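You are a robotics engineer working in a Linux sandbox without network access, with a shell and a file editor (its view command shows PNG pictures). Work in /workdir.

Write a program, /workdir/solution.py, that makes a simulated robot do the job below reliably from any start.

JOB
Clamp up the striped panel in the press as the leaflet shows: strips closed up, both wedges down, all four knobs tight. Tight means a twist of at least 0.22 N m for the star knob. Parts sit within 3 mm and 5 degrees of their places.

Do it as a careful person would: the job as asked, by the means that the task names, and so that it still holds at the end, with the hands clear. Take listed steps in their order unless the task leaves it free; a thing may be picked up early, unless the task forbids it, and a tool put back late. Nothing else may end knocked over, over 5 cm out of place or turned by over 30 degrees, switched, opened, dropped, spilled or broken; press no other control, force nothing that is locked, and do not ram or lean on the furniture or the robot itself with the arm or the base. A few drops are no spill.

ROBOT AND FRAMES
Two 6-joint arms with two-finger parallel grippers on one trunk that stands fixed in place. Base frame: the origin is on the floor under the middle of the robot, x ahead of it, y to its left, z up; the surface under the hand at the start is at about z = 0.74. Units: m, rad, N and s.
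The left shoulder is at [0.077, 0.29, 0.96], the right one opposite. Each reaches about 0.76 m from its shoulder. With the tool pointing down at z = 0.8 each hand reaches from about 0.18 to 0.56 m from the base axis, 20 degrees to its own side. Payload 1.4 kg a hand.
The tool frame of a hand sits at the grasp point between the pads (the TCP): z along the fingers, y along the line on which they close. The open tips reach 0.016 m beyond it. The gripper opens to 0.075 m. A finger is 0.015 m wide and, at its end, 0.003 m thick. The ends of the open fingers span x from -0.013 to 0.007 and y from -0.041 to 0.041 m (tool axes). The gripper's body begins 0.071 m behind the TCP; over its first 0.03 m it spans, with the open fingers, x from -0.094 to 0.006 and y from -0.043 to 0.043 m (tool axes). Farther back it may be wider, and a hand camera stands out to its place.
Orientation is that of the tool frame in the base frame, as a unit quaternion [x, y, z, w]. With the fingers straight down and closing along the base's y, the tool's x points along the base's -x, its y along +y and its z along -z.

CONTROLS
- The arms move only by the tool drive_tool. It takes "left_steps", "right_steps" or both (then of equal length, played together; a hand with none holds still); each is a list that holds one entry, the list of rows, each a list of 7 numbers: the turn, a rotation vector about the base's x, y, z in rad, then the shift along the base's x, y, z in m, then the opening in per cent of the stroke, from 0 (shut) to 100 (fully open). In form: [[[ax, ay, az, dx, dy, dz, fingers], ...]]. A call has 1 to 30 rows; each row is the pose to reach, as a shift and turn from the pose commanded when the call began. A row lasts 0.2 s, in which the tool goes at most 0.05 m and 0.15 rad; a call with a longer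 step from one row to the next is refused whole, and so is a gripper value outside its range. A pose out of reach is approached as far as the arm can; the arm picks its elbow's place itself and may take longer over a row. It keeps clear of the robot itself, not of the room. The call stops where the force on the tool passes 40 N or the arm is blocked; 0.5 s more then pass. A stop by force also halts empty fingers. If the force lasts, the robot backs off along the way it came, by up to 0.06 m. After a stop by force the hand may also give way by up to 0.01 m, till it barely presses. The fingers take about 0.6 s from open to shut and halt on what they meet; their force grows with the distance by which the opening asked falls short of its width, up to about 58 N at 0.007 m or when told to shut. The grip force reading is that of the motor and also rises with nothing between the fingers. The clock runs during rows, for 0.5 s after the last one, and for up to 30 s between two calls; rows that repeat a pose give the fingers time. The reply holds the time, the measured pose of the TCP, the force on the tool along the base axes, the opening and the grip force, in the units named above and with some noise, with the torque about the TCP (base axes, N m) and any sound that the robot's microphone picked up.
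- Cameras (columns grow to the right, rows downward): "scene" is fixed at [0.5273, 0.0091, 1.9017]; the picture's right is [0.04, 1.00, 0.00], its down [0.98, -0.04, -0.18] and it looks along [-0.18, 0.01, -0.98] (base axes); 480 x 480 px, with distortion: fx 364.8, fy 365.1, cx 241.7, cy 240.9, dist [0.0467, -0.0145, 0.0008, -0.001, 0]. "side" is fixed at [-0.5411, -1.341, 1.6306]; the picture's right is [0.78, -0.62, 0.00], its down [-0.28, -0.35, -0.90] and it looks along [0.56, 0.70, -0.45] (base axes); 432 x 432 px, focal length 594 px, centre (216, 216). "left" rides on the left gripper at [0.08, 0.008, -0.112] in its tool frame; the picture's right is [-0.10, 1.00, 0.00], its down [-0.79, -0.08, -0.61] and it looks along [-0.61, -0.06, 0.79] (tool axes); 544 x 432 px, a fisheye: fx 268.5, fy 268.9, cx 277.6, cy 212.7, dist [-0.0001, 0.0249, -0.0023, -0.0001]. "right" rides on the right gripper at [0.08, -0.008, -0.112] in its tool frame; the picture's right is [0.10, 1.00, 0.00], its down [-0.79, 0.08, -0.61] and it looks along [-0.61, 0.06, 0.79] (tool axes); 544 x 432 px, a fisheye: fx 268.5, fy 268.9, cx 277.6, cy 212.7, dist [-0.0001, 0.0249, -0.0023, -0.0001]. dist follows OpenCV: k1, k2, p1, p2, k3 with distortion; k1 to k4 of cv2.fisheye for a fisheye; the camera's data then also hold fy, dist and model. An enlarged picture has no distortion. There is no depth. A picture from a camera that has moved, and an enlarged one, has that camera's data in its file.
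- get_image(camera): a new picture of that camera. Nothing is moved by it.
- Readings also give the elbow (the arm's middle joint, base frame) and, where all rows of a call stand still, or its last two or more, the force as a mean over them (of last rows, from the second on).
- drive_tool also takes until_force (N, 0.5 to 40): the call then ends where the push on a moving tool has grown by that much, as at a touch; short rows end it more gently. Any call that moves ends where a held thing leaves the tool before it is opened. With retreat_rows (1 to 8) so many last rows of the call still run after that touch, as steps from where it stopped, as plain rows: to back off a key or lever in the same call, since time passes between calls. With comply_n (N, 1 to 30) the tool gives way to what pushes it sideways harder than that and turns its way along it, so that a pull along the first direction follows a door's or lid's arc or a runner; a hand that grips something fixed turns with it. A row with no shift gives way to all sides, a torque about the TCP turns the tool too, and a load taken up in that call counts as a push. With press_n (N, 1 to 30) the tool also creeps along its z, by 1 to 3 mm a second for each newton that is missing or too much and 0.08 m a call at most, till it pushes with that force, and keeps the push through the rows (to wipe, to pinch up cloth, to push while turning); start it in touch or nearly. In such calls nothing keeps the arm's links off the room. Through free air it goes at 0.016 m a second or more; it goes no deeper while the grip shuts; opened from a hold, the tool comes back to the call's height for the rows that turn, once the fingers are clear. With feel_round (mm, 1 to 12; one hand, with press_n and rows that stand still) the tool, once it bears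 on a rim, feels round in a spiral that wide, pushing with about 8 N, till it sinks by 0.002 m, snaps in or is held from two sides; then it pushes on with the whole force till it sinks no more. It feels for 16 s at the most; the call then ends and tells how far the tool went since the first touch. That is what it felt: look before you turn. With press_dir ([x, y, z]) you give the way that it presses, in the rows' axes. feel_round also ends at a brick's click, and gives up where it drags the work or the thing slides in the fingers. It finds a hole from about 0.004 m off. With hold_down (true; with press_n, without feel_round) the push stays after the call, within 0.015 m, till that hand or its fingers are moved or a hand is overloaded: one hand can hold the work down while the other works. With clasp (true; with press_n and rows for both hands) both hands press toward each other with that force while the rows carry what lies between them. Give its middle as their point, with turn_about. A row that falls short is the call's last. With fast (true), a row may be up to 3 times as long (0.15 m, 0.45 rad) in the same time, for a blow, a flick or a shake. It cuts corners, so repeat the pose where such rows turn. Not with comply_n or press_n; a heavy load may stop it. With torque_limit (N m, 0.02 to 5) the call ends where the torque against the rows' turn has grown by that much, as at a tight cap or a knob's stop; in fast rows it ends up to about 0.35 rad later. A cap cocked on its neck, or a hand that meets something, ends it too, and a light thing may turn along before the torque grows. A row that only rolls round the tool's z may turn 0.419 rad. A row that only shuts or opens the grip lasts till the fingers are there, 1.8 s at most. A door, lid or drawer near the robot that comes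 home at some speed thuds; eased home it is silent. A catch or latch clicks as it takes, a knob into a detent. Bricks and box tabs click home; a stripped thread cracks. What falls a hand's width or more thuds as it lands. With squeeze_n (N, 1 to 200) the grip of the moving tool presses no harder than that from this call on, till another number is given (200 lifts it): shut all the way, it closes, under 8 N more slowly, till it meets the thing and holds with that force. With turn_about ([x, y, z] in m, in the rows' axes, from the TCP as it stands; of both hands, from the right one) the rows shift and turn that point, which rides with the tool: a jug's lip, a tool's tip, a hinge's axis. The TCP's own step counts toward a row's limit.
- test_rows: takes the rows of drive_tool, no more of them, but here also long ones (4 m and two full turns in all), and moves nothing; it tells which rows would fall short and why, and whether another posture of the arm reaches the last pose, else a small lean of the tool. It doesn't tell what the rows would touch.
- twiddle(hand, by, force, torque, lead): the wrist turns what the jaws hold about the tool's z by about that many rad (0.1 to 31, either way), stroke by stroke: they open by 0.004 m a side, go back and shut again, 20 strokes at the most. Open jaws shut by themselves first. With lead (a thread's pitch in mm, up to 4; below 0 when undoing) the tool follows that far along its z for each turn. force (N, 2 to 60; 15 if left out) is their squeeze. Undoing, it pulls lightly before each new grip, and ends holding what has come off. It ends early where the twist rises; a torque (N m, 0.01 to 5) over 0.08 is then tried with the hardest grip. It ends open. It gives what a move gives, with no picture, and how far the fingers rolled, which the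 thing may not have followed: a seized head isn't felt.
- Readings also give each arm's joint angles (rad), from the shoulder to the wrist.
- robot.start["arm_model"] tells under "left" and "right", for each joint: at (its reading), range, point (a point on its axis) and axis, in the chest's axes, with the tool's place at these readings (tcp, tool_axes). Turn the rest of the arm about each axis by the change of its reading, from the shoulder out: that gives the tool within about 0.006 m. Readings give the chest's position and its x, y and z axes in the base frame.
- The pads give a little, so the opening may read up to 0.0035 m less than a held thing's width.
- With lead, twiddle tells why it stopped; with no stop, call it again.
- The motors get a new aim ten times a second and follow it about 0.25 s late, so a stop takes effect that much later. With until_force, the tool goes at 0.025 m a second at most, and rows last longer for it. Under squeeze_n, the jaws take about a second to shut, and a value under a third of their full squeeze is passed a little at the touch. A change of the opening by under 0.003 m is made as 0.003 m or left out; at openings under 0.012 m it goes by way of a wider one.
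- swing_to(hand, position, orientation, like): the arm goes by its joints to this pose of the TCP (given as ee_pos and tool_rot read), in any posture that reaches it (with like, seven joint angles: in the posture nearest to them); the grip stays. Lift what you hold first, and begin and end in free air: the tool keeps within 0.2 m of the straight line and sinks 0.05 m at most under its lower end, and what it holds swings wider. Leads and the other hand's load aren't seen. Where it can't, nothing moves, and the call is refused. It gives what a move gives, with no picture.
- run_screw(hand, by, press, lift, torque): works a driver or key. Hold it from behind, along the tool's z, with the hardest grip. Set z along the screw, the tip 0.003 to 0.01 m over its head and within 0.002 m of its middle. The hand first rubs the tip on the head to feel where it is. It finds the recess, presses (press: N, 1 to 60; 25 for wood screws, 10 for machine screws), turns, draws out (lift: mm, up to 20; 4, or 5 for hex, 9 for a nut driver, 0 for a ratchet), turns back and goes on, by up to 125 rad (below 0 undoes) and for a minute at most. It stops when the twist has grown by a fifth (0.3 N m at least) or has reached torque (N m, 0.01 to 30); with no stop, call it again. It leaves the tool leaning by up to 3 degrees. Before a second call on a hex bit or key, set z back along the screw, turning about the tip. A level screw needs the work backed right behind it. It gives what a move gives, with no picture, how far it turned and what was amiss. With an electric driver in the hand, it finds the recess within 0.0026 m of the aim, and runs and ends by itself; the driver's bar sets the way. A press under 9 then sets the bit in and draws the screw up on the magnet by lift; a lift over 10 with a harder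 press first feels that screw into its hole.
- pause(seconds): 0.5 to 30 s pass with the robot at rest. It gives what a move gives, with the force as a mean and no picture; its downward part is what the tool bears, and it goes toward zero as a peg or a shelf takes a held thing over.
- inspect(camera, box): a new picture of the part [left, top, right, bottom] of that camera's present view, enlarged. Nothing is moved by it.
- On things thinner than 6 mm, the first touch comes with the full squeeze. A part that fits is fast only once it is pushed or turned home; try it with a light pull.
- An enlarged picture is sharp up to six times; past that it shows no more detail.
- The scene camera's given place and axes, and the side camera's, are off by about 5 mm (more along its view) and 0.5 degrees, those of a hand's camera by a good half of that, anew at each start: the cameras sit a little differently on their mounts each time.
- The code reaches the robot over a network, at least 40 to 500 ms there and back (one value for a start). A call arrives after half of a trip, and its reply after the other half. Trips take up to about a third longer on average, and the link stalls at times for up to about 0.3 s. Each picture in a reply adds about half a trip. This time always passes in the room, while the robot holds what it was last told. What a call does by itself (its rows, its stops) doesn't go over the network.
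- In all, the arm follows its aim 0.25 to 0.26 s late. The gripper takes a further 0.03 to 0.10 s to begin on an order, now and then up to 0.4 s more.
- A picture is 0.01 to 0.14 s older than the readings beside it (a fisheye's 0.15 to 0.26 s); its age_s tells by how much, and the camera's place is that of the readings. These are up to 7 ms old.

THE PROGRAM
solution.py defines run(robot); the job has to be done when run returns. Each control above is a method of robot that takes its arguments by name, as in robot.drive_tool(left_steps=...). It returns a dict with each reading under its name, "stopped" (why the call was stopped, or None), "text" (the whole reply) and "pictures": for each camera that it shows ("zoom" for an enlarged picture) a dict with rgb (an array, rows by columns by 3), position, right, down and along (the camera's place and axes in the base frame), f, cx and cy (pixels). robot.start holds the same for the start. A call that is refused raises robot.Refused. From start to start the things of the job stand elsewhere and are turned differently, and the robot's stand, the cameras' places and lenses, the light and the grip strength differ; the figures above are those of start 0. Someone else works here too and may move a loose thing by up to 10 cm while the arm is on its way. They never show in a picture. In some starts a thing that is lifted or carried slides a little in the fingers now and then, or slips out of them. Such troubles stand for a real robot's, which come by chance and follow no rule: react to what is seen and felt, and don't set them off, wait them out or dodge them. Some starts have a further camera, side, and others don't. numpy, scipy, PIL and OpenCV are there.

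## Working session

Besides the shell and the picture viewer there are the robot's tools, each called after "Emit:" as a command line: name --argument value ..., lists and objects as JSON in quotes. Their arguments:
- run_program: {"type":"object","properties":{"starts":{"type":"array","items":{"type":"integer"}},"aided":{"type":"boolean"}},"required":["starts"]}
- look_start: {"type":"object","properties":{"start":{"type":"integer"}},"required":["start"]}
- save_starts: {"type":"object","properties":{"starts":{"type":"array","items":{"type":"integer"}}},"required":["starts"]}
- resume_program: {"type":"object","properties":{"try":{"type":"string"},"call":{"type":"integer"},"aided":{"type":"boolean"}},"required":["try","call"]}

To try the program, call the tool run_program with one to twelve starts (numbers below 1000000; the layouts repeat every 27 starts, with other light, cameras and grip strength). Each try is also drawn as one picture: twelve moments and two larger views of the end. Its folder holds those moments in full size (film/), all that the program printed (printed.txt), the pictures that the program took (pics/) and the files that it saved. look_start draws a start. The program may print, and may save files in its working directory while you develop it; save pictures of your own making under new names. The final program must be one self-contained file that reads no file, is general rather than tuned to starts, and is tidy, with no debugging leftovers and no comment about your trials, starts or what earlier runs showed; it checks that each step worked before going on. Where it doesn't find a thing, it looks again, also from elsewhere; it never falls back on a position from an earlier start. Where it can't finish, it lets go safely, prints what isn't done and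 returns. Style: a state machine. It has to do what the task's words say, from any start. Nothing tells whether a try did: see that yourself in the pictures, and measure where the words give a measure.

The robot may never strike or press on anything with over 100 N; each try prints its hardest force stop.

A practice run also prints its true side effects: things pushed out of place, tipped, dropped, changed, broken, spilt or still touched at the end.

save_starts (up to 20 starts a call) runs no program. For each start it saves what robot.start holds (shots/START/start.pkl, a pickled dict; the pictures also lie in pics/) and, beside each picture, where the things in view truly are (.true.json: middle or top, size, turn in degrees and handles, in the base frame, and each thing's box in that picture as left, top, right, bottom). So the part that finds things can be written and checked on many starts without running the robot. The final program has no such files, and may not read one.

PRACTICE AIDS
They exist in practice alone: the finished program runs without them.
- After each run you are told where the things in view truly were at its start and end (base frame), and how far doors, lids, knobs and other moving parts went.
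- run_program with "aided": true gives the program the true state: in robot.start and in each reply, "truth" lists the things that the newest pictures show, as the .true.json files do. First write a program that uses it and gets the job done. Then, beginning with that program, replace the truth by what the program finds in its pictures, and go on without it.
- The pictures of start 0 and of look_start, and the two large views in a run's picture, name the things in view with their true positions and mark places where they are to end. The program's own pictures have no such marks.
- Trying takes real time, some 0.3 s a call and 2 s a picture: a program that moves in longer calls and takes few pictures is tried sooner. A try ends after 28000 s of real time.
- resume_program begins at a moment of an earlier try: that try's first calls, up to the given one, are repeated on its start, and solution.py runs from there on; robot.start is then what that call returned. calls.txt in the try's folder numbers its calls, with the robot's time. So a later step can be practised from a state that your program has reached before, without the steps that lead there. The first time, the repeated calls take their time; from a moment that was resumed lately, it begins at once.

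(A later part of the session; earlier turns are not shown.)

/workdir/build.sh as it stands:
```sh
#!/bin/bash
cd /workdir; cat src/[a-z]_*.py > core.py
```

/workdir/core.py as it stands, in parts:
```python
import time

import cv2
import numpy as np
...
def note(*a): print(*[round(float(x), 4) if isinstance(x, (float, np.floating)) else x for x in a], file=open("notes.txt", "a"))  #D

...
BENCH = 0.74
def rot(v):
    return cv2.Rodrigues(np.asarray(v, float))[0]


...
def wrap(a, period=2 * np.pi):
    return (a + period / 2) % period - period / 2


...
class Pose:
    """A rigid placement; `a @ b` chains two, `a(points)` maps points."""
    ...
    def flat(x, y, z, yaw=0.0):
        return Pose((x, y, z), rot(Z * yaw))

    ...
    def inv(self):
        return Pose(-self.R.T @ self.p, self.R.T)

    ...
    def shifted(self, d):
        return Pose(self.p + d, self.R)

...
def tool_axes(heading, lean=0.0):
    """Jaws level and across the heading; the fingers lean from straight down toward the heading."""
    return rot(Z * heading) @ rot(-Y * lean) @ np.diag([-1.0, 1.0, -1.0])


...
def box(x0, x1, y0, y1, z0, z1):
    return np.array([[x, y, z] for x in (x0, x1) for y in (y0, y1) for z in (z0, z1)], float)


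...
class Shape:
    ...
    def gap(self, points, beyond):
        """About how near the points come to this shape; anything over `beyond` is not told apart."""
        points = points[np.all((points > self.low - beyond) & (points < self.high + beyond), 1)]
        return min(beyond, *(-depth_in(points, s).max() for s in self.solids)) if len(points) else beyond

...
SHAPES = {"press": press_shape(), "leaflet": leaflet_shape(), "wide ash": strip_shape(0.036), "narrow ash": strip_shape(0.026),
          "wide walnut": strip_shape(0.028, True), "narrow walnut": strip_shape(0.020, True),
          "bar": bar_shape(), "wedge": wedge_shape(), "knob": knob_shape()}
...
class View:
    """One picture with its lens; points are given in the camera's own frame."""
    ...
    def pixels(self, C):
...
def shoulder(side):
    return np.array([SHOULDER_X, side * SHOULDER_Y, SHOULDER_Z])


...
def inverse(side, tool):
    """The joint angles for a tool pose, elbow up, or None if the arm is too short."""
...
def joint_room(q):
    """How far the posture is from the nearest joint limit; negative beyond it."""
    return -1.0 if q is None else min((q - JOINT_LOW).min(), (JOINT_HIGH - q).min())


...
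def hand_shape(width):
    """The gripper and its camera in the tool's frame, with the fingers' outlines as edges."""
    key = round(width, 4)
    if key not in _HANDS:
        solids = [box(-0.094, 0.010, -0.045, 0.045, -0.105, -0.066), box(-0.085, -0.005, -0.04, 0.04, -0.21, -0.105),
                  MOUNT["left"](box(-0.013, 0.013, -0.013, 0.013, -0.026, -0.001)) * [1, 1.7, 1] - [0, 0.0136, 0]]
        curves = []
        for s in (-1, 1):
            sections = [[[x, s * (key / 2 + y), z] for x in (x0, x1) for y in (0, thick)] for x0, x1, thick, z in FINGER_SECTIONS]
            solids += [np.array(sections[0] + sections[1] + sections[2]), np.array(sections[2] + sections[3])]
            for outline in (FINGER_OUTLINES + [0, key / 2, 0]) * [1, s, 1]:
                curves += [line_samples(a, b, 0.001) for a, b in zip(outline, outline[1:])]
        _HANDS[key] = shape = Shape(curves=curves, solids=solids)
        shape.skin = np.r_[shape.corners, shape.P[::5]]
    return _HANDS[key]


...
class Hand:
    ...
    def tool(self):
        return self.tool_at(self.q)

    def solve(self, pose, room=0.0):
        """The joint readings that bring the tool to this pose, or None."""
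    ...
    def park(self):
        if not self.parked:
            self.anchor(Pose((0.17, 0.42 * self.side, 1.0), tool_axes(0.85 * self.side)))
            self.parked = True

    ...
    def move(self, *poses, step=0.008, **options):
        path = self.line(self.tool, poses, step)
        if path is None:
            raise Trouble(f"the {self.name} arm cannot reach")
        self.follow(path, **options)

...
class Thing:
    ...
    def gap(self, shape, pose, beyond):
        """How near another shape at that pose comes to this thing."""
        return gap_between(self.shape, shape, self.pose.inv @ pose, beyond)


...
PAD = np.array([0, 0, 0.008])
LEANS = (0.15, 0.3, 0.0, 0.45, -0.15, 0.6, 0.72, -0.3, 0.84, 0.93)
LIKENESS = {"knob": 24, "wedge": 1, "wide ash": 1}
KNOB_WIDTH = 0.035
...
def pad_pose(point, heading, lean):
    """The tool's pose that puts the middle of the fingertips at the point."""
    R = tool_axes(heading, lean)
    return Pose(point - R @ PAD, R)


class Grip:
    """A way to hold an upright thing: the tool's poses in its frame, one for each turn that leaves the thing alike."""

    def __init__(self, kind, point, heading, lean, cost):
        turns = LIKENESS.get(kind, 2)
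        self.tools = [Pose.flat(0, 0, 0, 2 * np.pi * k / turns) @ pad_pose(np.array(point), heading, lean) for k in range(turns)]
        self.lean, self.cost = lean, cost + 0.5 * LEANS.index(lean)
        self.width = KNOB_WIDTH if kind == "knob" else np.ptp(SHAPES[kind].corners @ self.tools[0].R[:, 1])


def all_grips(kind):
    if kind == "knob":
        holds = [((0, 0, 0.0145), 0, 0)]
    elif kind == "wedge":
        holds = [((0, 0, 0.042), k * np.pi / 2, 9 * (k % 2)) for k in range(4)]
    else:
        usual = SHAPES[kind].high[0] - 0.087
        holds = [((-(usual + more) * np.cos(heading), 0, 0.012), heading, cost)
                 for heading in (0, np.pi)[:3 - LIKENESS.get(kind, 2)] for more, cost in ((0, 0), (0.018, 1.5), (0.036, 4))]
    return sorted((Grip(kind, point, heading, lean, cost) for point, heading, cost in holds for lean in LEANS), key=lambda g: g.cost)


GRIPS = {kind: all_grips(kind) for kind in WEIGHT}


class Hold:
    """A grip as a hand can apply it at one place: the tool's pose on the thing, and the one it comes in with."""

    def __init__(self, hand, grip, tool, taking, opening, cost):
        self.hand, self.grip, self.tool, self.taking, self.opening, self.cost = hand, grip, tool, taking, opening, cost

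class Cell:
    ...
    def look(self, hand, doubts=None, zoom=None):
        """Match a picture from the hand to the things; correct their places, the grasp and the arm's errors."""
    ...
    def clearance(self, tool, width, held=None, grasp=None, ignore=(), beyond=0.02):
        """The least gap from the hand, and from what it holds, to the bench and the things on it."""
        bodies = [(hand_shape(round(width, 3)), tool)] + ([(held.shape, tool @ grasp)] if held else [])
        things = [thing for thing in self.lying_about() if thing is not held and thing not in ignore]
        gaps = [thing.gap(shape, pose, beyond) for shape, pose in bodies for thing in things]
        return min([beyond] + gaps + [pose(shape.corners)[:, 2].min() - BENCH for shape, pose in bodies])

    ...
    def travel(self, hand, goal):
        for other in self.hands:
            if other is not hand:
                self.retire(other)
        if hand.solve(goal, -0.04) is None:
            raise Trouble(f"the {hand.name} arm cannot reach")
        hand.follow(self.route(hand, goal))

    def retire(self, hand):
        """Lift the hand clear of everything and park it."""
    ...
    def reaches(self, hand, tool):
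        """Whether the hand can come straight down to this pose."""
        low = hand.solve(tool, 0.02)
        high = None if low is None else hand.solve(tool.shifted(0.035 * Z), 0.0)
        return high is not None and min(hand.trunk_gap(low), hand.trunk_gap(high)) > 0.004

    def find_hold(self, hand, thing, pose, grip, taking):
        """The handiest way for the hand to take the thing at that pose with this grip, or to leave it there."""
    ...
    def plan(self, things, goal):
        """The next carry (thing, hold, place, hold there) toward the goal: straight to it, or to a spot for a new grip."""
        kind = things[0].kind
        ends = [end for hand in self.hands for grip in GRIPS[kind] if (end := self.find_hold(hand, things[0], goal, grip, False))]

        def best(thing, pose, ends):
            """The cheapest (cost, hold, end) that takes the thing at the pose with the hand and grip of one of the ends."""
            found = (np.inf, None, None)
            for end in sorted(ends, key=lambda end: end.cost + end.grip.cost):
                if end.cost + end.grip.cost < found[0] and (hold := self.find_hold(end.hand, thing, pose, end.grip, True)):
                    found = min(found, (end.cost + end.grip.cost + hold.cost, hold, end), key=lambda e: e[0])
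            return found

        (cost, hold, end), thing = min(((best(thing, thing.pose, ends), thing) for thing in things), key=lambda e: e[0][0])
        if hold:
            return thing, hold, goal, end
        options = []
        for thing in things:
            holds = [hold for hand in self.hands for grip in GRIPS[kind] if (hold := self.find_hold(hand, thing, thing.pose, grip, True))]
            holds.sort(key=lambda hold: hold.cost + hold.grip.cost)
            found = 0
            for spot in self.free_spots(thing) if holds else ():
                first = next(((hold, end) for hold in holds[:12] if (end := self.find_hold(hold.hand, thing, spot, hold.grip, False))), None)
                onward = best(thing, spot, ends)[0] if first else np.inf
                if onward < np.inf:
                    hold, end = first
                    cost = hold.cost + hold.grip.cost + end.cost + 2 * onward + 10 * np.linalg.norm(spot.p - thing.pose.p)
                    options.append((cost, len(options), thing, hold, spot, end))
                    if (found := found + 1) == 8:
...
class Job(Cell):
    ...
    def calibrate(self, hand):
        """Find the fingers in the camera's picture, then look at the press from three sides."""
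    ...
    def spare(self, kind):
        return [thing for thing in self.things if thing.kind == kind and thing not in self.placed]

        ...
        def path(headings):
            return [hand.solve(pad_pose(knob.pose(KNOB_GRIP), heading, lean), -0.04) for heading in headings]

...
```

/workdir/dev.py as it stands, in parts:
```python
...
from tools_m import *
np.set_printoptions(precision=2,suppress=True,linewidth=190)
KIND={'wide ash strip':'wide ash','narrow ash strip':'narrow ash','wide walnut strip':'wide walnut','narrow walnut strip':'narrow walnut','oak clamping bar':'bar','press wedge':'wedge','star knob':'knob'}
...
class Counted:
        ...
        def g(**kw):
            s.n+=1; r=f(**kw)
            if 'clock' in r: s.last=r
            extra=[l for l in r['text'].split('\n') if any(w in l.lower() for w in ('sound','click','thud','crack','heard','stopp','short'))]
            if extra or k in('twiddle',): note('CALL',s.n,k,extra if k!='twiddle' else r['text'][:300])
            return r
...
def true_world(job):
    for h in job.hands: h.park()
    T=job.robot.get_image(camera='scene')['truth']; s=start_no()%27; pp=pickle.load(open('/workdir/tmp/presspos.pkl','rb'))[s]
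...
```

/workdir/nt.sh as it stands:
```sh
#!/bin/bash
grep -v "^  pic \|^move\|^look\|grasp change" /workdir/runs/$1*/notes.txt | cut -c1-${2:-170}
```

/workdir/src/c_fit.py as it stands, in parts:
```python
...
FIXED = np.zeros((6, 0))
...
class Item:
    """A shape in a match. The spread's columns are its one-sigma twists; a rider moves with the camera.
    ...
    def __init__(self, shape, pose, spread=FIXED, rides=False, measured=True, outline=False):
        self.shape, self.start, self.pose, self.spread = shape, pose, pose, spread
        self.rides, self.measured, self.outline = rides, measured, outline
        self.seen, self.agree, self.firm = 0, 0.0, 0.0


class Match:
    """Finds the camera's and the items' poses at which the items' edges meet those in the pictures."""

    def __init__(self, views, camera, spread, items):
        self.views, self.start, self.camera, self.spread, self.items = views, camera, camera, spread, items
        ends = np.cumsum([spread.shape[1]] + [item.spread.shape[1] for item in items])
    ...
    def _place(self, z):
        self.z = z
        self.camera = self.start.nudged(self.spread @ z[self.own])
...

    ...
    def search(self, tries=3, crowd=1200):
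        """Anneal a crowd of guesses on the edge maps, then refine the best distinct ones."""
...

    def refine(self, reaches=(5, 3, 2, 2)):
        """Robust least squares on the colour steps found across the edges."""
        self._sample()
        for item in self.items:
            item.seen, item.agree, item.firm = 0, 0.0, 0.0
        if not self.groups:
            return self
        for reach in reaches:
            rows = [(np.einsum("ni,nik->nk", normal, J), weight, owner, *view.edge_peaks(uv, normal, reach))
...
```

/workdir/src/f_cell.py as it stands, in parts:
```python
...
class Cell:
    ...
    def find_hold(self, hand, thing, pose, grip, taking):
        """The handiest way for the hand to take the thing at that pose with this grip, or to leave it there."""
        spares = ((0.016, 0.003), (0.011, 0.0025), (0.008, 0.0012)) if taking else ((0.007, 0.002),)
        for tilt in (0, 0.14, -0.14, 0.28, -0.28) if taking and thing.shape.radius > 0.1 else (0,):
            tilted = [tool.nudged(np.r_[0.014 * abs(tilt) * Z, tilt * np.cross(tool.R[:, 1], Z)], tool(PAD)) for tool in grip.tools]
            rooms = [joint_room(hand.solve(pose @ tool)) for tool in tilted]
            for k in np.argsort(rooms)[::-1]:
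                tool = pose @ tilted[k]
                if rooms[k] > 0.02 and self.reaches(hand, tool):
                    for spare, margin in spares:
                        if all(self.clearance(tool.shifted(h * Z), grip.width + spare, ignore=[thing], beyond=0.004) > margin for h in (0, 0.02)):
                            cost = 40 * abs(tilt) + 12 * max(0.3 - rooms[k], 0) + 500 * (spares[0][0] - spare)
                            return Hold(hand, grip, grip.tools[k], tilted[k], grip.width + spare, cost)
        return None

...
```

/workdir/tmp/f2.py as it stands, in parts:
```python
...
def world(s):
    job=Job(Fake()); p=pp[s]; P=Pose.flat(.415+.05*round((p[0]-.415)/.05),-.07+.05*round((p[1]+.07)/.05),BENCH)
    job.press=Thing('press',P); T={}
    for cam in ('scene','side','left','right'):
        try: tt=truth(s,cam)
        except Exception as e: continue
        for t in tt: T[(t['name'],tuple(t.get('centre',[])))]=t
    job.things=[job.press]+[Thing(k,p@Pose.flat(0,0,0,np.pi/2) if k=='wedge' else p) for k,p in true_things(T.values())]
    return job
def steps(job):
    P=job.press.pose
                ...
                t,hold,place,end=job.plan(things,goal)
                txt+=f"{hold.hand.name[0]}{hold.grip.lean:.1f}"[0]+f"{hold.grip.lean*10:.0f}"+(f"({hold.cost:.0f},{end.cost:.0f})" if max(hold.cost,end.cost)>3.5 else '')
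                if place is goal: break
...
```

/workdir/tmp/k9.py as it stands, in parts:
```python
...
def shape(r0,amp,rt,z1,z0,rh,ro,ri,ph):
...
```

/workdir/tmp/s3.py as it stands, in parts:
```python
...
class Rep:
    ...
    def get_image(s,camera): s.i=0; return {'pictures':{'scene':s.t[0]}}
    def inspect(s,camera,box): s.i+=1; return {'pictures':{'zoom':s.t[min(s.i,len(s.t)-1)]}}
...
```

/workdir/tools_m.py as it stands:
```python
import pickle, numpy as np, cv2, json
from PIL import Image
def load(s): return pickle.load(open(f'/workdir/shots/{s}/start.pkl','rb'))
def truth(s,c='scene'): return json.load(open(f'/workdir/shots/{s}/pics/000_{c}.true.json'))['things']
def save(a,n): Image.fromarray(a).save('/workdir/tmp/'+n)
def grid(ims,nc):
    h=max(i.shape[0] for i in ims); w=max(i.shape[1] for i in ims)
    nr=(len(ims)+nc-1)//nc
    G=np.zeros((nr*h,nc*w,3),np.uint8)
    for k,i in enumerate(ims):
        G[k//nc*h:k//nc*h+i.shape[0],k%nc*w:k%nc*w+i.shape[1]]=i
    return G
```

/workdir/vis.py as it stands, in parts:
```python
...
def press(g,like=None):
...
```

View /workdir/start0/pics/000_scene.png

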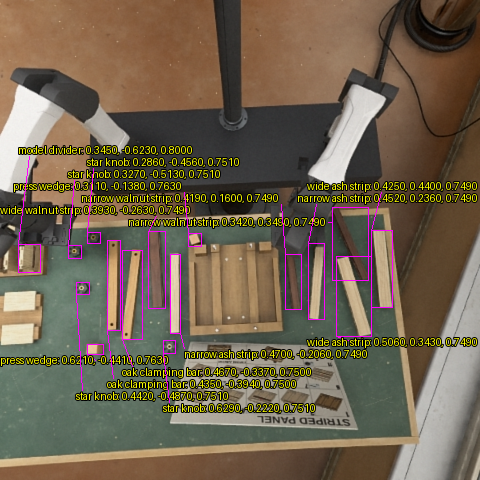

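```bash
cd /workdir; ./build.sh; python - <<'E'
import re
s=open('tmp/f2.py').read()
s=s.replace("    return job\ndef steps","    lp,ly=pickle.load(open('/workdir/tmp/leaf.pkl','rb'))[s]; job.things.append(Thing('leaflet',Pose.flat(*(P.p[:2]+lp[:2]),BENCH,ly)))\n    return job\ndef steps")
open('tmp/f2.py','w').write(s)
E
python -c "
import pickle;L=pickle.load(open('tmp/leaf.pkl','rb'));print([ (s,L[s]) for s in (0,1,27,28)])"
(python tmp/f2.py "range(0,14)" > tmp/f2a.txt &  python tmp/f2.py "range(14,27)" > tmp/f2b.txt; wait); cat tmp/f2a.txt tmp/f2b.txt
```

```text
[(0, (array([0.17268012, 0.06590673, 0.        ]), np.float64(-0.07812365017374287))), (1, (array([ 0.22047026, -0.00200394,  0.        ]), np.float64(0.0005815340885401242))), (27, (array([0.17243011, 0.06989108, 0.        ]), np.float64(-0.07681595123716459))), (28, (array([ 0.21851185, -0.00229184,  0.        ]), np.float64(0.003011156547168781)))]
0 l2 l2 r2 r2 l2 l2 l2 | r4 l2>l2 | r2 r2 | r4 r7 r2 r2 2s
1 l2 l2 r2 r2 l2 l0(15,0) l2 | r3 r2>r2 | r2 r2 | r4 r7 r2 r3 3s
2 l2 l2 r2 r2 l2 l2(15,0) l2 | r2 r4 | r2 r2 | r3 r4 r2 r4 2s
3 l2 l2 r2 r2 l2 l2 l2 | r6>r2 r7>r3 | r2 r2 | r6 r8 r2 r7 2s
4 l2 r2 r2 r2 l2 l4 l2 | r0 r7>r3 | r2 r2 | r6 l4 r2 r6 2s
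5 l2 l2 r2 r2 l2 l2 l2 | r3 FAIL | r2 r2 | r4 l6 r2 r3 2s
6 l2 l2 r2 l2 l2 l2 l2 | r2 r4>r3 | r2 r2 | r6 r8 r2 r4 2s
7 l2 l2 r2 r2 l2 l2 l2 | r2 r4>r2 | r2 r2 | r3 r4 r2 r7 2s
8 l2 l2 r2 r2 l2 l0(8,0) l2 | r2>r2 r4>r2 | r2 r2 | r4 r7 r4 r4 2s
9 l2 l2 r2 r2 l2 l2 l2 | r8 r6>r2 | r2 r2 | r4 r6 r2 r7 2s
10 l0 l2 r2 r2 l2 l2 l2 | r2 r6>r4 | r2 r0>r3 | r4 r7 r2 r2 3s
11 l2 l2 l2 r3 r3 l2 l2 | r2 r7 | r2 r9 | r8 r2>l6 r8 FAIL 3s
12 l2 l2 r2 r2 l2 l2 l2 | r4 l2 | r2 r4 | r7 r9 r2 r7 2s
13 l2 l2 r2 r2 l2 l2 l2 | r3>r2 r3>r2 | r2 r2 | r3 r4 r2 r7 3s
14 l2 l2 l2 r6 l4 l2 l2 | r2 FAIL | r4 r9 | l9 r2>l7 r2 FAIL 2s
15 l2 l2 l2 r2 l2 l2 l2 | r4(4,0) r7>r6 | r2 r4 | r6 l4 r3 r7 2s
16 l9 l9 r2 r2 l9 l4 l3 | r2>r2 FAIL | r2 r3 | r7 r9 r6 r9 2s
17 l2 l2 r2 r2 l2 l2 l2 | r2 r4>r2 | r2 r2 | r4 r6 r2 r8 2s
18 l2 l2 l2 r2 l2 l2 l2 | FAIL FAIL | l2 r9 | r6 r9 r4 r6 2s
19 l3 l3 r2 r2 l3 l2 l2 | r6>r2 r4>r2 | r2 r2 | r6 r7 r2 r9 2s
20 l2 l2 r2 r2 l2 l2 l2 | r0 r7 | r2 r2 | r6 r8 r2 r3 2s
21 l2 l2 r2 r2 l2 l2 l2 | r6>r2 r6>r2 | r2 r2 | r4 r6 r2 l0 3s
22 l2 l2 r2 r2 l2 l2 l2 | r4 r7>r3 | r2 r2 | r6 r7 r2 r6 2s
23 l2 l2 r2 r2 l2 l2 l2 | r2>r2 r6>r2 | r2 r2 | r4 r6 r2 r4 2s
24 l2 l2 r2 r2 l2 l3 l2 | r6 r2>r3 | r2 r2 | r6 l7 r2 r6 2s
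25 l2 l2 r2 r2 l2 l2 l2 | r3>r2 FAIL | r2 r4 | r6 r8 r2 r6 2s
26 l2 l2 r2 r2 l2 l2 l2 | r6>r2 FAIL | r2 r4 | r7 r9 r2 r4 2s
```

```bash
cd /workdir; cat > tmp/f5.py <<'E'
import sys; sys.path.insert(0,'/workdir/tmp')
from f2 import *
ims=[]
for s in (5,11,14,16,18,25,26,12):
    job=world(s)
    im=np.full((330,520,3),255,np.uint8)
    px=lambda p:np.int32(np.c_[(p[:,1]+.75)*400,(p[:,0]-.1)*400])
    for t in job.things:
        for piece in t.shape.pieces:
            cv2.polylines(im,[cv2.convexHull(px(t.pose(piece)))],True,(255,0,0) if t.kind=='wedge' else (0,0,255) if t.kind=='knob' else (0,0,0),1)
        if t.kind in('wedge','knob'):
            r=min(np.linalg.norm((t.pose.p-shoulder(sd))[:2]) for sd in (1,-1))
            if r>.62: print(s,t.kind,t.pose.p[:2],'rel',(t.pose.p-job.press.pose.p)[:2],round(np.degrees(t.pose.yaw)),'r',round(r,3))
    for sd in(1,-1):
        c=px(shoulder(sd)[None])[0]; cv2.circle(im,tuple(map(int,c)),int(.68*400),(0,200,0),1)
    cv2.putText(im,str(s),(5,20),0,.7,(0,0,0)); ims.append(im)
save(grid(ims,3),'a.png')
E
python tmp/f5.py
```

```text
5 wedge [ 0.78 -0.31] rel [ 0.32 -0.24] 163 r 0.722
11 knob [ 0.73 -0.32] rel [ 0.21 -0.4 ] -19 r 0.668
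11 knob [ 0.8  -0.23] rel [ 0.29 -0.31] -85 r 0.747
14 wedge [0.72 0.01] rel [ 0.16 -0.08] 130 r 0.726
14 knob [ 0.78 -0.22] rel [ 0.21 -0.3 ] 160 r 0.722
16 wedge [ 0.75 -0.15] rel [ 0.19 -0.08] -99 r 0.706
16 knob [ 0.7  -0.59] rel [ 0.14 -0.52] -166 r 0.709
18 wedge [ 0.74 -0.15] rel [ 0.27 -0.24] 137 r 0.693
25 wedge [ 0.75 -0.34] rel [ 0.24 -0.32] -59 r 0.695
26 wedge [ 0.69 -0.07] rel [ 0.18 -0.1 ] -175 r 0.674
12 knob [ 0.71 -0.33] rel [ 0.2  -0.36] 39 r 0.655
12 knob [ 0.69 -0.22] rel [ 0.18 -0.25] 34 r 0.639
```

View /workdir/tmp/a.png

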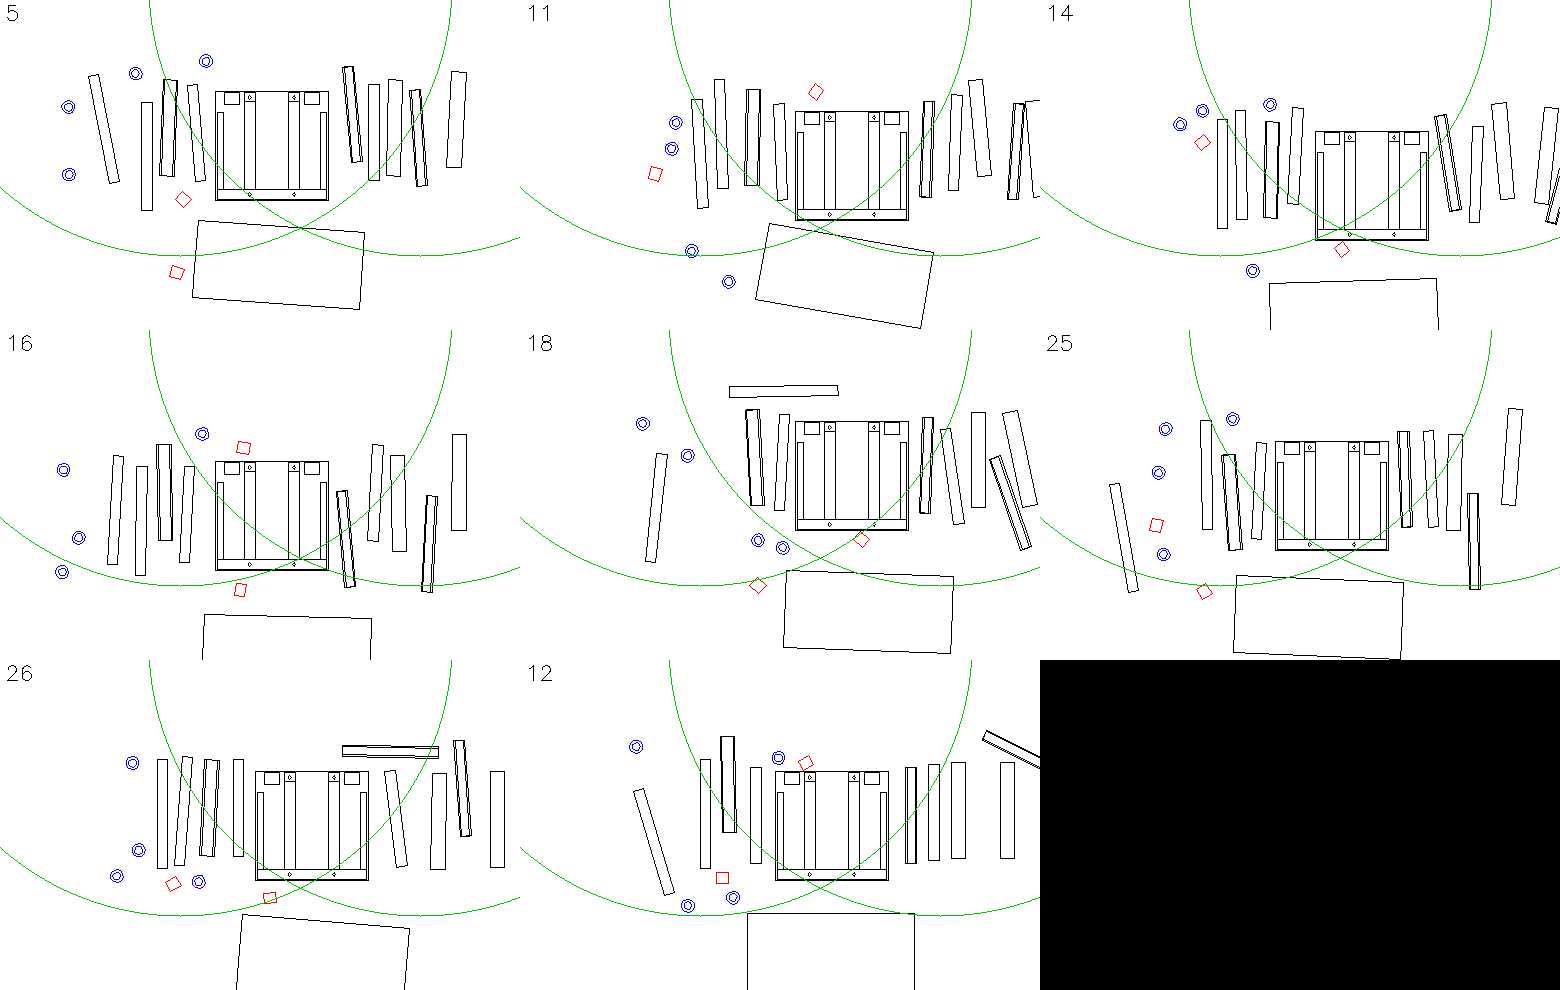

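```bash
cd /workdir; cat > solution.py <<'E'
import sys; sys.path.insert(0,'/workdir')
from dev import *
def run(robot):
    job=Job(Counted(robot)); true_world(job)
    h=job.hands[1]; job.calibrate(h)
    job.things=[t for t in job.things]
    P=job.press.pose
    for lean,roll in ((1.0,0),(1.15,0),(1.3,0),(1.15,.5),(1.15,-.5)):
        # camera over the bare base of the press between the runners
        R=tool_axes(0.0,lean)@rot(Z*roll)
        cam=P((-0.0,0,0.012))
        pose=Pose(cam-R@h.mount.p,R)
        try:
            job.travel(h,pose.shifted(0.05*Z)) if lean==1.0 else h.move(pose.shifted(0.07*Z),pose.shifted(0.05*Z))
            job.look(h)
        except Trouble as e: note('T',e)
        if lean==1.15 and roll==0:
            try:
                v=View(robot.get_image(camera='side')['pictures']['side']); uv=v.pixels(v.given.inv((h.tool@h.mount).p))
                robot.inspect(camera='side',box=[int(uv[0]-40),int(uv[1]-40),int(uv[0]+40),int(uv[1]+40)])
            except Exception as e: note('noside',e)
        F0=h.force.copy()
        for z in np.arange(0.035,-0.012,-0.004):
            try: h.move(pose.shifted(z*Z),learn=0)
            except Trouble as e: note('T',e); break
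            c=P.inv((h.tool@h.mount).p)
            note('P',lean,roll,round(z*1e3),'cam',(c-[0,0,.012])*1e3,'tip',P.inv(h.tool((0,0,.016)))*1e3,h.force-F0,h.moment)
            if c[2]-.012-z>0.006: break
        h.move(pose.shifted(0.07*Z))
    job.retire(h)
E
python -c "
import json,glob
for s in range(12): print(s,[f.split('_')[-1] for f in glob.glob(f'/workdir/shots/{s}/pics/*.png')],end='; ')"
```

```text
0 ['scene.png', 'left.png', 'right.png', 'side.png']; 1 ['scene.png', 'left.png', 'right.png', 'side.png']; 2 ['scene.png', 'left.png', 'right.png', 'side.png']; 3 ['scene.png', 'left.png', 'right.png', 'side.png']; 4 ['scene.png', 'left.png', 'right.png', 'side.png']; 5 ['scene.png', 'left.png', 'right.png', 'side.png']; 6 ['scene.png', 'left.png', 'right.png', 'side.png']; 7 ['scene.png', 'left.png', 'right.png', 'side.png']; 8 ['scene.png', 'left.png', 'right.png', 'side.png']; 9 ['scene.png', 'left.png', 'right.png', 'side.png']; 10 ['scene.png', 'left.png', 'right.png', 'side.png']; 11 ['scene.png', 'left.png', 'right.png', 'side.png']; 
```

```bash
cd /workdir; sed -i 's/cam=P((-0.0,0,0.012))/cam=P((-0.075,0,0.012)); h.opening=0.03/' solution.py
```

```text
(no output)
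```

Emit:
run_program --starts '[2]' --aided true

```text
start 2: the program ran to its end; ended at 85 s after 68 calls; force stops 0; side effects: none; picture: runs/030_start2/film.png
truly, at the start (base frame, m): wide ash strip middle [0.427, 0.334, 0.749], turned -7.0 degrees; narrow walnut strip middle [0.217, 0.394, 0.749], turned 92.0 degrees; narrow ash strip middle [0.351, -0.216, 0.749], turned 5.0 degrees; wide walnut strip middle [0.46, -0.285, 0.749], turned 1.0 degrees; narrow ash strip middle [0.378, 0.246, 0.749], turned -4.0 degrees; narrow walnut strip middle [0.475, 0.172, 0.749], turned -6.0 degrees; wide ash strip middle [0.468, 0.44, 0.749], turned 178.0 degrees; press wedge middle [0.556, -0.213, 0.763], turned 5.0 degrees; oak clamping bar middle [0.357, -0.341, 0.75], turned -93.0 degrees; press wedge middle [0.613, -0.387, 0.763], turned -123.0 degrees; oak clamping bar middle [0.385, -0.394, 0.75], turned -90.0 degrees; star knob middle [0.402, -0.547, 0.751], turned -29.0 degrees; star knob middle [0.367, -0.466, 0.751], turned 111.0 degrees; star knob middle [0.265, -0.526, 0.751], turned -79.0 degrees; star knob middle [0.607, -0.455, 0.751], turned 117.0 degrees
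truly, at the end (base frame, m): wide ash strip middle [0.427, 0.334, 0.749], turned -7.0 degrees; narrow walnut strip middle [0.217, 0.394, 0.749], turned 92.0 degrees; narrow ash strip middle [0.351, -0.216, 0.749], turned 5.0 degrees; wide walnut strip middle [0.46, -0.285, 0.749], turned 1.0 degrees; narrow ash strip middle [0.378, 0.246, 0.749], turned -4.0 degrees; narrow walnut strip middle [0.475, 0.172, 0.749], turned -6.0 degrees; wide ash strip middle [0.468, 0.44, 0.749], turned 178.0 degrees; press wedge middle [0.556, -0.213, 0.763], turned 5.0 degrees; oak clamping bar middle [0.357, -0.341, 0.75], turned -93.0 degrees; press wedge middle [0.613, -0.387, 0.763], turned -123.0 degrees; oak clamping bar middle [0.385, -0.394, 0.75], turned -90.0 degrees; star knob middle [0.402, -0.547, 0.751], turned -29.0 degrees; star knob middle [0.367, -0.466, 0.751], turned 111.0 degrees; star knob middle [0.265, -0.526, 0.751], turned -79.0 degrees; star knob middle [0.607, -0.455, 0.751], turned 117.0 degrees; model divider middle [0.295, -0.623, 0.8], turned -90.0 degrees
```

```bash
cd /workdir; ./nt.sh 030 | awk '/^P/{k=$2" "$3; n[k]++; a[k]=b[k]; b[k]=c[k]; c[k]=$0; next}{print} END{for(k in c){print a[k];print b[k];print c[k]}}'; ls runs/030*/pics | tr '\n' ' '
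```

```text
P 1.15 0.5 15 cam [-73.35  -0.01  16.68] tip [ 72.47 -33.55  43.92] [-3.  -0.4  1.7] [-0.1   0.09 -0.03]
P 1.15 0.5 11 cam [-72.36   1.56  15.71] tip [ 73.33 -32.09  43.9 ] [-1.5 -1.6  2.8] [-0.12  0.08  0.01]
P 1.15 0.5 7 cam [-71.41   2.88  15.14] tip [ 74.33 -30.29  43.85] [-1.3 -1.2  4.2] [0.   0.71 0.35]
P 1.15 0 15 cam [-75.     0.13  14.87] tip [73.83  6.06 47.71] [1.3 0.6 2.1] [-0.09  0.08  0.02]
P 1.15 0 11 cam [-74.97   0.16  14.14] tip [73.88  6.1  46.86] [-1.1 -2.6  5.2] [0.02 0.81 0.2 ]
P 1.15 0 7 cam [-74.83   0.29  14.04] tip [74.    6.22 46.88] [-3.9 -4.2  8.2] [0.01 1.16 0.18]
P 1.15 -0.5 19 cam [-73.44   2.12  20.59] tip [70.1  45.63 43.75] [-2.2  0.1  1.5] [-0.02 -0.03  0.02]
P 1.15 -0.5 15 cam [-73.47   1.82  20.14] tip [70.09 45.28 43.11] [-2.7 -0.5  3.4] [0.08 0.02 0.07]
P 1.15 -0.5 11 cam [-71.89   3.8   18.58] tip [71.76 46.51 43.22] [-3.3 -1.6  3.9] [-0.01  0.08  0.05]
P 1.0 0 11 cam [-74.98  -0.31  11.42] tip [75.28  5.51 21.02] [-3.3 -4.9  3.4] [0.   0.42 0.19]
P 1.0 0 7 cam [-74.82   0.06  11.41] tip [75.44  6.09 21.36] [-1.8 -4.5  6.6] [0.07 1.11 0.23]
P 1.0 0 3 cam [-74.69  -0.04  11.26] tip [75.57  6.22 21.22] [-2.8 -2.7  7.9] [-0.03  1.31  0.15]
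P 1.3 0 19 cam [-74.6   -0.07  19.44] tip [69.44  5.34 74.38] [-0.5  0.8 -0.1] [0.01 0.02 0.  ]
P 1.3 0 15 cam [-73.84   0.16  17.73] tip [70.11  5.74 72.95] [-3.7 -3.3 -0.4] [0.   0.05 0.05]
P 1.3 0 11 cam [-73.1    0.82  17.2 ] tip [70.65  6.43 73.08] [-6.  -4.4  6.3] [-0.1   1.12  0.16]
000_left.json 000_left.png 000_right.json 000_right.png 000_scene.json 000_scene.png 000_side.json 000_side.png 003_scene.json 003_scene.png 004_zoom.json 004_zoom.png 006_right.json 006_right.png 009_right.json 009_right.png 012_right.json 012_right.png 015_right.json 015_right.png 029_right.json 029_right.png 030_side.json 030_side.png 031_zoom.json 031_zoom.png 044_right.json 044_right.png 056_right.json 056_right.png 070_right.json 070_right.png 
```

```bash
cd /workdir; python - <<'E'
s=open('src/d_hand.py').read()
s=s.replace('''MOUNT["left"](box(-0.013, 0.013, -0.013, 0.013, -0.026, -0.001)) * [1, 1.7, 1] - [0, 0.0136, 0]]''',
 '''box(-0.0105, 0.0105, -0.027, 0.027, -0.023, -0.001) @ rot(0.657 * Y) + [0.08, 0, -0.1115]]''')
s=s.replace("Pose((0.17, 0.42 * self.side, 1.0), tool_axes(0.85 * self.side))","Pose((0.08, 0.47 * self.side, 1.0), tool_axes(1.45 * self.side))")
open('src/d_hand.py','w').write(s)
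s=open('src/f_cell.py').read()
s=s.replace("0.84, 0.93)","0.84, 0.93, 0.99, 1.05, 1.11)")
old=s[s.index("class Grip:"):s.index("GRIPS = ")]
new='''class Grip:
    """A way to hold an upright thing: the tool's poses in its frame, one for each turn that leaves the thing alike.

    A rough grip serves only to bring the thing to a handier spot.
    """

    def __init__(self, kind, point, heading, lean, cost, rough=False):
        turns = LIKENESS.get(kind, 2)
        self.tools = [Pose.flat(0, 0, 0, 2 * np.pi * k / turns) @ pad_pose(np.array(point), heading, lean) for k in range(turns)]
        self.lean, self.cost, self.rough = lean, cost + 0.5 * LEANS.index(lean), rough
        self.width = KNOB_WIDTH if kind == "knob" else np.ptp(SHAPES[kind].corners @ self.tools[0].R[:, 1])


def all_grips(kind):
    def short(by, heading, height):
        return -by * np.cos(heading), -by * np.sin(heading), height

    if kind == "knob":
        holds = [((0, 0, 0.0145), 0, 0), (short(0.003, 0, 0.017), 0, 10, True), (short(0.006, 0, 0.018), 0, 20, True)]
    elif kind == "wedge":
        holds = [((0, 0, 0.042), k * np.pi / 2, 9 * (k % 2)) for k in range(4)]
        holds += [(short(by, heading, 0.043), heading, 12 + 20 * abs(wrap(heading, np.pi / 2)) + 1000 * by, True)
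                  for heading in np.arange(32) * np.pi / 16 for by in (0, 0.004, 0.008)]
    else:
        holds = [(short(SHAPES[kind].high[0] - 0.087 + more, heading, 0.012), heading, cost)
                 for heading in (0, np.pi)[:3 - LIKENESS.get(kind, 2)] for more, cost in ((0, 0), (0.018, 1.5), (0.036, 4))]
    return sorted((Grip(kind, point, heading, lean, *rest) for point, heading, *rest in holds for lean in LEANS), key=lambda g: g.cost)


'''
s=s.replace(old,new)
s=s.replace('''        ends = [end for hand in self.hands for grip in GRIPS[kind] if (end := self.find_hold(hand, things[0], goal, grip, False))]''',
'''        ends = [end for hand in self.hands for grip in GRIPS[kind]
                if not grip.rough and (end := self.find_hold(hand, things[0], goal, grip, False))]''')
s=s.replace('''            holds = [hold for hand in self.hands for grip in GRIPS[kind] if (hold := self.find_hold(hand, thing, thing.pose, grip, True))]
            holds.sort(key=lambda hold: hold.cost + hold.grip.cost)
''','''            holds = (hold for grip in GRIPS[kind] for hand in self.hands if (hold := self.find_hold(hand, thing, thing.pose, grip, True)))
            holds = sorted(islice(holds, 24), key=lambda hold: hold.cost + hold.grip.cost)
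''')
open('src/f_cell.py','w').write(s)
s=open('src/a_base.py').read()
s=s.replace("import time\n","import time\nfrom itertools import islice\n",1)
open('src/a_base.py','w').write(s)
s=open('tmp/f2.py').read()
s=s.replace('''txt+=f"{hold.hand.name[0]}{hold.grip.lean:.1f}"[0]+''','''txt+=(f"[R{hold.grip.cost:.0f}]" if hold.grip.rough else '')+f"{hold.hand.name[0]}{hold.grip.lean:.1f}"[0]+''')
open('tmp/f2.py','w').write(s)
E
./build.sh; python -c "
from core import *
h=hand_shape(.03); c=h.pieces[2]
for l in (1,1.15,1.3): print(((c-[.08,0,-.1113])@[np.sin(l),0,np.cos(l)]).max())
for s in (1,-1): print(inverse(s,Pose((0.08, 0.47 * s, 1.0), tool_axes(1.45 * s))))
"
(python tmp/f2.py "(5,11,14,16)" > tmp/f2a.txt &  python tmp/f2.py "(18,25,26,0)" > tmp/f2b.txt; wait); cat tmp/f2a.txt tmp/f2b.txt
```

```text
0.012333180374265012
0.015509061235392547
0.01833664201672534
[-1.45 -0.21  1.94  1.42  1.57 -0.  ]
[-1.45 -0.21  1.94  1.42  1.57 -0.  ]
5 l2 l2 r2 r2 l2 l2 l2 | r3 [R29]r10(6,0)>r2 | r2 r2 | r4 l6 r2 r3 4s
11 l2 l2 l2 r3 r3 l2 l2 | r2 r7 | r2 r9 | r8 r2>l6 r8 FAIL 4s
14 l2 l2 l2 r6 l4 l2 l2 | r2 FAIL | r4 r9 | l9 r2>l7 r2 [R15]r10>r4 5s
16 l9 l9 r2 r2 l9 l4 l3 | r2>r2 [R30]r11>r3 | r2 r3 | r7 r9 r6 r9 4s
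18 l2 l2 l2 r2 l2 l2 l2 | r11>r2 [R18]l6(4,0)>l2 | l2 r9 | r6 r9 r4 r6 7s
25 l2 l2 r2 r2 l2 l2 l2 | r3>r2 [R21]r10>r3 | r2 r4 | r6 r8 r2 r6 3s
26 l2 l2 r2 r2 l2 l2 l2 | r6>r2 r8(4,0)>l4 | r2 r4 | r7 r9 r2 r4 4s
0 l2 l2 r2 r2 l2 l2 l2 | r4 l2>l2 | r2 r2 | r4 r7 r2 r2 3s
```

```bash
cd /workdir; cat > tmp/f6.py <<'E'
import sys; sys.path.insert(0,'/workdir/tmp')
from f2 import *
job=world(14)
w=max(job.spare('wedge'),key=lambda t:t.pose.p[0])
print(w.pose.p-job.press.pose.p,w.pose.yaw)
try: print(job.plan([w],job.press.pose@Pose.flat(PANEL_END_X-.0135,SLOT_Y,.016)))
except Trouble as e: print(e)
job.things=[t for t in job.things if t.kind in('press','leaflet') or t is w]
res=[]
for hand in job.hands:
    base=np.arctan2(*(w.pose.p-shoulder(hand.side))[1::-1])
    for dh in np.arange(-.5,.51,.05):
      for lean in np.arange(.9,1.4,.04):
        for roll in (0,.25,-.25,.5,-.5,.75,-.75):
          for by,z in ((0.004,.043),(.008,.043),(.008,.046)):
            h=base+dh; R=tool_axes(h,lean)@rot(roll*Z)
            pt=w.pose.p+[-by*np.cos(h),-by*np.sin(h),z]
            tool=Pose(pt-R@PAD,R)
            room=joint_room(hand.solve(tool,-1))
            if room<0: continue
            width=np.ptp(w.pose(w.shape.corners[1::2])@R[:,1])
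            c=job.clearance(tool,width+.008,ignore=[w],beyond=.01)
            res.append((c,hand.name,round(dh,2),round(lean,2),roll,by,z,round(room,2),round(width,3)))
res.sort(reverse=True)
for r in res[:8]: print(r)
for r in [r for r in res if r[4]==0][:8]: print(r)
E
python tmp/f6.py
```

```text
[ 0.16 -0.08  0.  ] 2.2689280275926285
no way to bring a wedge to its place
(np.float64(0.001378327084724732), 'left', np.float64(-0.05), np.float64(0.98), -0.25, 0.008, 0.046, np.float64(0.11), np.float64(0.039))
(np.float64(0.0013502581125098556), 'left', np.float64(-0.0), np.float64(0.98), -0.25, 0.008, 0.046, np.float64(0.14), np.float64(0.039))
(np.float64(0.0012164476779804511), 'left', np.float64(-0.05), np.float64(1.02), -0.25, 0.008, 0.046, np.float64(0.26), np.float64(0.039))
(np.float64(0.0008725628737959422), 'left', np.float64(-0.0), np.float64(0.98), -0.25, 0.004, 0.043, np.float64(0.01), np.float64(0.039))
(np.float64(0.0008094638158654376), 'left', np.float64(-0.1), np.float64(0.98), -0.25, 0.008, 0.046, np.float64(0.08), np.float64(0.038))
(np.float64(0.0007968948806004244), 'left', np.float64(-0.1), np.float64(1.02), -0.25, 0.008, 0.046, np.float64(0.23), np.float64(0.038))
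(np.float64(0.0004524163092297145), 'left', np.float64(-0.15), np.float64(0.98), -0.25, 0.008, 0.046, np.float64(0.01), np.float64(0.038))
(np.float64(0.00045211192374450346), 'left', np.float64(0.05), np.float64(0.98), -0.25, 0.008, 0.046, np.float64(0.15), np.float64(0.039))
(np.float64(-0.0006892522900646889), 'left', np.float64(0.15), np.float64(0.98), 0, 0.008, 0.046, np.float64(0.05), np.float64(0.04))
(np.float64(-0.0015368979907085766), 'left', np.float64(0.1), np.float64(0.98), 0, 0.008, 0.046, np.float64(0.09), np.float64(0.04))
(np.float64(-0.0015672121654815713), 'right', np.float64(0.25), np.float64(1.02), 0, 0.008, 0.046, np.float64(0.03), np.float64(0.028))
(np.float64(-0.0015672121654815713), 'right', np.float64(0.2), np.float64(1.02), 0, 0.008, 0.046, np.float64(0.09), np.float64(0.029))
(np.float64(-0.0015672121654815713), 'right', np.float64(0.15), np.float64(1.02), 0, 0.008, 0.046, np.float64(0.13), np.float64(0.03))
(np.float64(-0.0020111990151407966), 'left', np.float64(0.05), np.float64(0.98), 0, 0.008, 0.046, np.float64(0.11), np.float64(0.039))
(np.float64(-0.00202628932927075), 'right', np.float64(0.3), np.float64(1.06), 0, 0.008, 0.046, np.float64(0.13), np.float64(0.028))
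(np.float64(-0.00202628932927075), 'right', np.float64(0.25), np.float64(1.06), 0, 0.008, 0.046, np.float64(0.19), np.float64(0.028))
```

```bash
cd /workdir; python - <<'E'
s=open('src/f_cell.py').read()
s=s.replace('''        holds += [(short(by, heading, 0.043), heading, 12 + 20 * abs(wrap(heading, np.pi / 2)) + 1000 * by, True)
                  for heading in np.arange(32) * np.pi / 16 for by in (0, 0.004, 0.008)]''','''        holds += [(short(by, heading, height), heading, cost + 20 * abs(wrap(heading, np.pi / 2)), True) for heading in np.arange(32) * np.pi / 16
                  for by, height, cost in ((0, 0.043, 12), (0.004, 0.043, 16), (0.008, 0.044, 20), (0.006, 0.048, 30))]''')
s=s.replace("(0.008, 0.0012))","(0.008, 0.0008))")
open('src/f_cell.py','w').write(s)
E
./build.sh; python tmp/f2.py "(14,)"; python tmp/f6.py | head -3
```

```text
14 l2 l2 l2 r6 l4 l2 l2 | r2 FAIL | r4 r9 | l9 r2>l7 r2 r10(7,0) 5s
[ 0.16 -0.08  0.  ] 2.2689280275926285
no way to bring a wedge to its place
(np.float64(0.001378327084724732), 'left', np.float64(-0.05), np.float64(0.98), -0.25, 0.008, 0.046, np.float64(0.11), np.float64(0.039))
```

```bash
cd /workdir; cat > tmp/f7.py <<'E'
import sys; sys.path.insert(0,'/workdir/tmp')
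from f2 import *
job=world(14)
w=max(job.spare('wedge'),key=lambda t:t.pose.p[0])
job.things=[t for t in job.things if t.kind in('press','leaflet') or t is w]
res=[]
for hand in job.hands:
  for g in GRIPS['wedge']:
    tool=w.pose@g.tools[0]
    room=joint_room(hand.solve(tool,-1))
    if room>0:
        hs=hand_shape(g.width+.008); L=job.press.pose.inv@tool
        per=[job.press.shape.gap(L(p),.01) for p in hs.pieces]
        res.append((round(job.clearance(tool,g.width+.008,ignore=[w],beyond=.01),4),hand.name,g.lean,round(g.cost),round(room,2),round(g.width,3),job.reaches(hand,tool),np.round(per,4),job.press.pose.inv(tool(PAD))))
res.sort(key=lambda r:-r[0])
for r in res[:8]: print(*r)
E
sed -i 's/^np.set_printoptions(precision=2,suppress=True,linewidth=190)/np.set_printoptions(precision=2,suppress=True,linewidth=190,legacy="1.25")/' dev.py; python - <<'E'
import numpy as np,runpy,sys
sys.path.insert(0,'/workdir'); import dev
np.set_printoptions(precision=4); exec(open('/workdir/tmp/f7.py').read().replace("from f2 import *","from f2 import *; np.set_printoptions(precision=4)"))
E
```

```text
-0.0 left 0.99 47 0.06 0.04 True [0.01   0.01   0.0025 0.0065 0.0078 0.0078 0.0078] [ 0.1522 -0.0733  0.048 ]
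-0.0013 left 0.99 43 0.1 0.038 True [0.01   0.01   0.01   0.0028 0.0078 0.0083 0.0083] [ 0.1527 -0.0722  0.048 ]
-0.0014 left 1.05 25 0.19 0.038 True [0.01   0.01   0.0075 0.0014 0.0014 0.01   0.01  ] [ 0.158 -0.075  0.043]
-0.0014 left 1.05 43 0.3 0.038 True [0.01   0.01   0.01   0.0031 0.0064 0.008  0.008 ] [ 0.1527 -0.0722  0.048 ]
-0.0014 right 1.05 36 0.09 0.027 True [0.01   0.01   0.01   0.01   0.01   0.0031 0.0064] [ 0.1534 -0.0789  0.048 ]
-0.0014 right 1.11 36 0.28 0.027 True [0.01   0.01   0.007  0.01   0.01   0.0033 0.005 ] [ 0.1534 -0.0789  0.048 ]
-0.0017 left 1.11 44 0.43 0.038 True [0.01   0.01   0.0027 0.0034 0.005  0.0078 0.0078] [ 0.1527 -0.0722  0.048 ]
-0.0021 left 0.99 37 0.12 0.04 True [ 0.01    0.01   -0.0015  0.0038  0.0038  0.0038  0.0038] [ 0.1503 -0.0728  0.044 ]
```

```bash
cd /workdir; sed -i 's/(0.006, 0.048, 30))\]/(0, 0.048, 28), (0.006, 0.048, 30))]/' src/f_cell.py; ./build.sh; python tmp/f2.py "(14,)"; python - <<'E' | head -4
import numpy as np,runpy,sys
sys.path.insert(0,'/workdir'); import dev
np.set_printoptions(precision=4); exec(open('/workdir/tmp/f7.py').read().replace("from f2 import *","from f2 import *; np.set_printoptions(precision=4)"))
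E
```

```text
14 l2 l2 l2 r6 l4 l2 l2 | r2 FAIL | r4 r9 | l9 r2>l7 r2 r10(7,0) 5s
0.0003 left 1.05 41 0.2 0.038 True [0.01   0.01   0.0092 0.0064 0.0064 0.01   0.01  ] [ 0.158 -0.075  0.048]
0.0001 left 1.11 42 0.35 0.038 True [0.01   0.01   0.0027 0.005  0.005  0.01   0.01  ] [ 0.158 -0.075  0.048]
-0.0 left 0.99 47 0.06 0.04 True [0.01   0.01   0.0025 0.0065 0.0078 0.0078 0.0078] [ 0.1522 -0.0733  0.048 ]
-0.0002 right 1.11 34 0.17 0.027 True [0.01  0.01  0.007 0.01  0.01  0.005 0.005] [ 0.158 -0.075  0.048]
```

```bash
cd /workdir; python - <<'E'
s=open('src/f_cell.py').read()
s=s.replace("(0.008, 0.0008))","(0.008, -0.0006 if grip.rough else 0.0012))")
open('src/f_cell.py','w').write(s)
E
./build.sh; python tmp/f2.py "(14,)"
```

```text
14 l2 l2 l2 r6 l4 l2 l2 | r2 [R34]r11(6,0)>l0 | r4 r9 | l9 r2>l7 r2 [R15]r10>r4 5s
```

```bash
cd /workdir; python - <<'E'
s=open('src/a_base.py').read()
s=s.replace("import time\n","import time\nfrom enum import Enum, auto\n",1)
open('src/a_base.py','w').write(s)

s=open('src/c_fit.py').read()
s=s.replace('''        self.seen, self.agree, self.firm = 0, 0.0, 0.0


class Match''','''        self.seen, self.agree, self.firm = 0, 0.0, 0.0

    @property
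    def quality(self):
        return (self.agree + self.firm) / 2 if self.spread.size else self.agree


class Match''')
s=s.replace('''    def refine(self, reaches''','''    def retry(self, item, starts, spread):
        """Search for one item alone, from other starts and more widely, and keep what fits better."""
        others = [Item(other.shape, other.pose, rides=other.rides, measured=False) for other in self.items if other is not item]
        rivals = [Item(item.shape, start, spread, item.rides) for start in starts]
        for rival in rivals:
            match = Match(self.views, self.start, FIXED, [rival] + others)
            match.start, match.camera = (self.start, self.start) if rival.rides else (self.camera, self.camera)
            match.carried(self.start, self.camera).search(3, 600)
        best = max(rivals, key=lambda rival: rival.quality * min(rival.seen / item.seen, 1) ** 0.5)
        if best.quality > item.quality + 0.03:
            item.start, self.z[item.own] = best.pose, 0
            self._place(self.z)
            self.refine()

    def refine(self, reaches''')
open('src/c_fit.py','w').write(s)
E
grep -n "frame" src/c_fit.py
```

```text
55:            item.frame = self.start if item.rides else self.camera
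56:            item.local = item.frame.inv @ item.pose
87:            G = G @ item.frame.R.T
```

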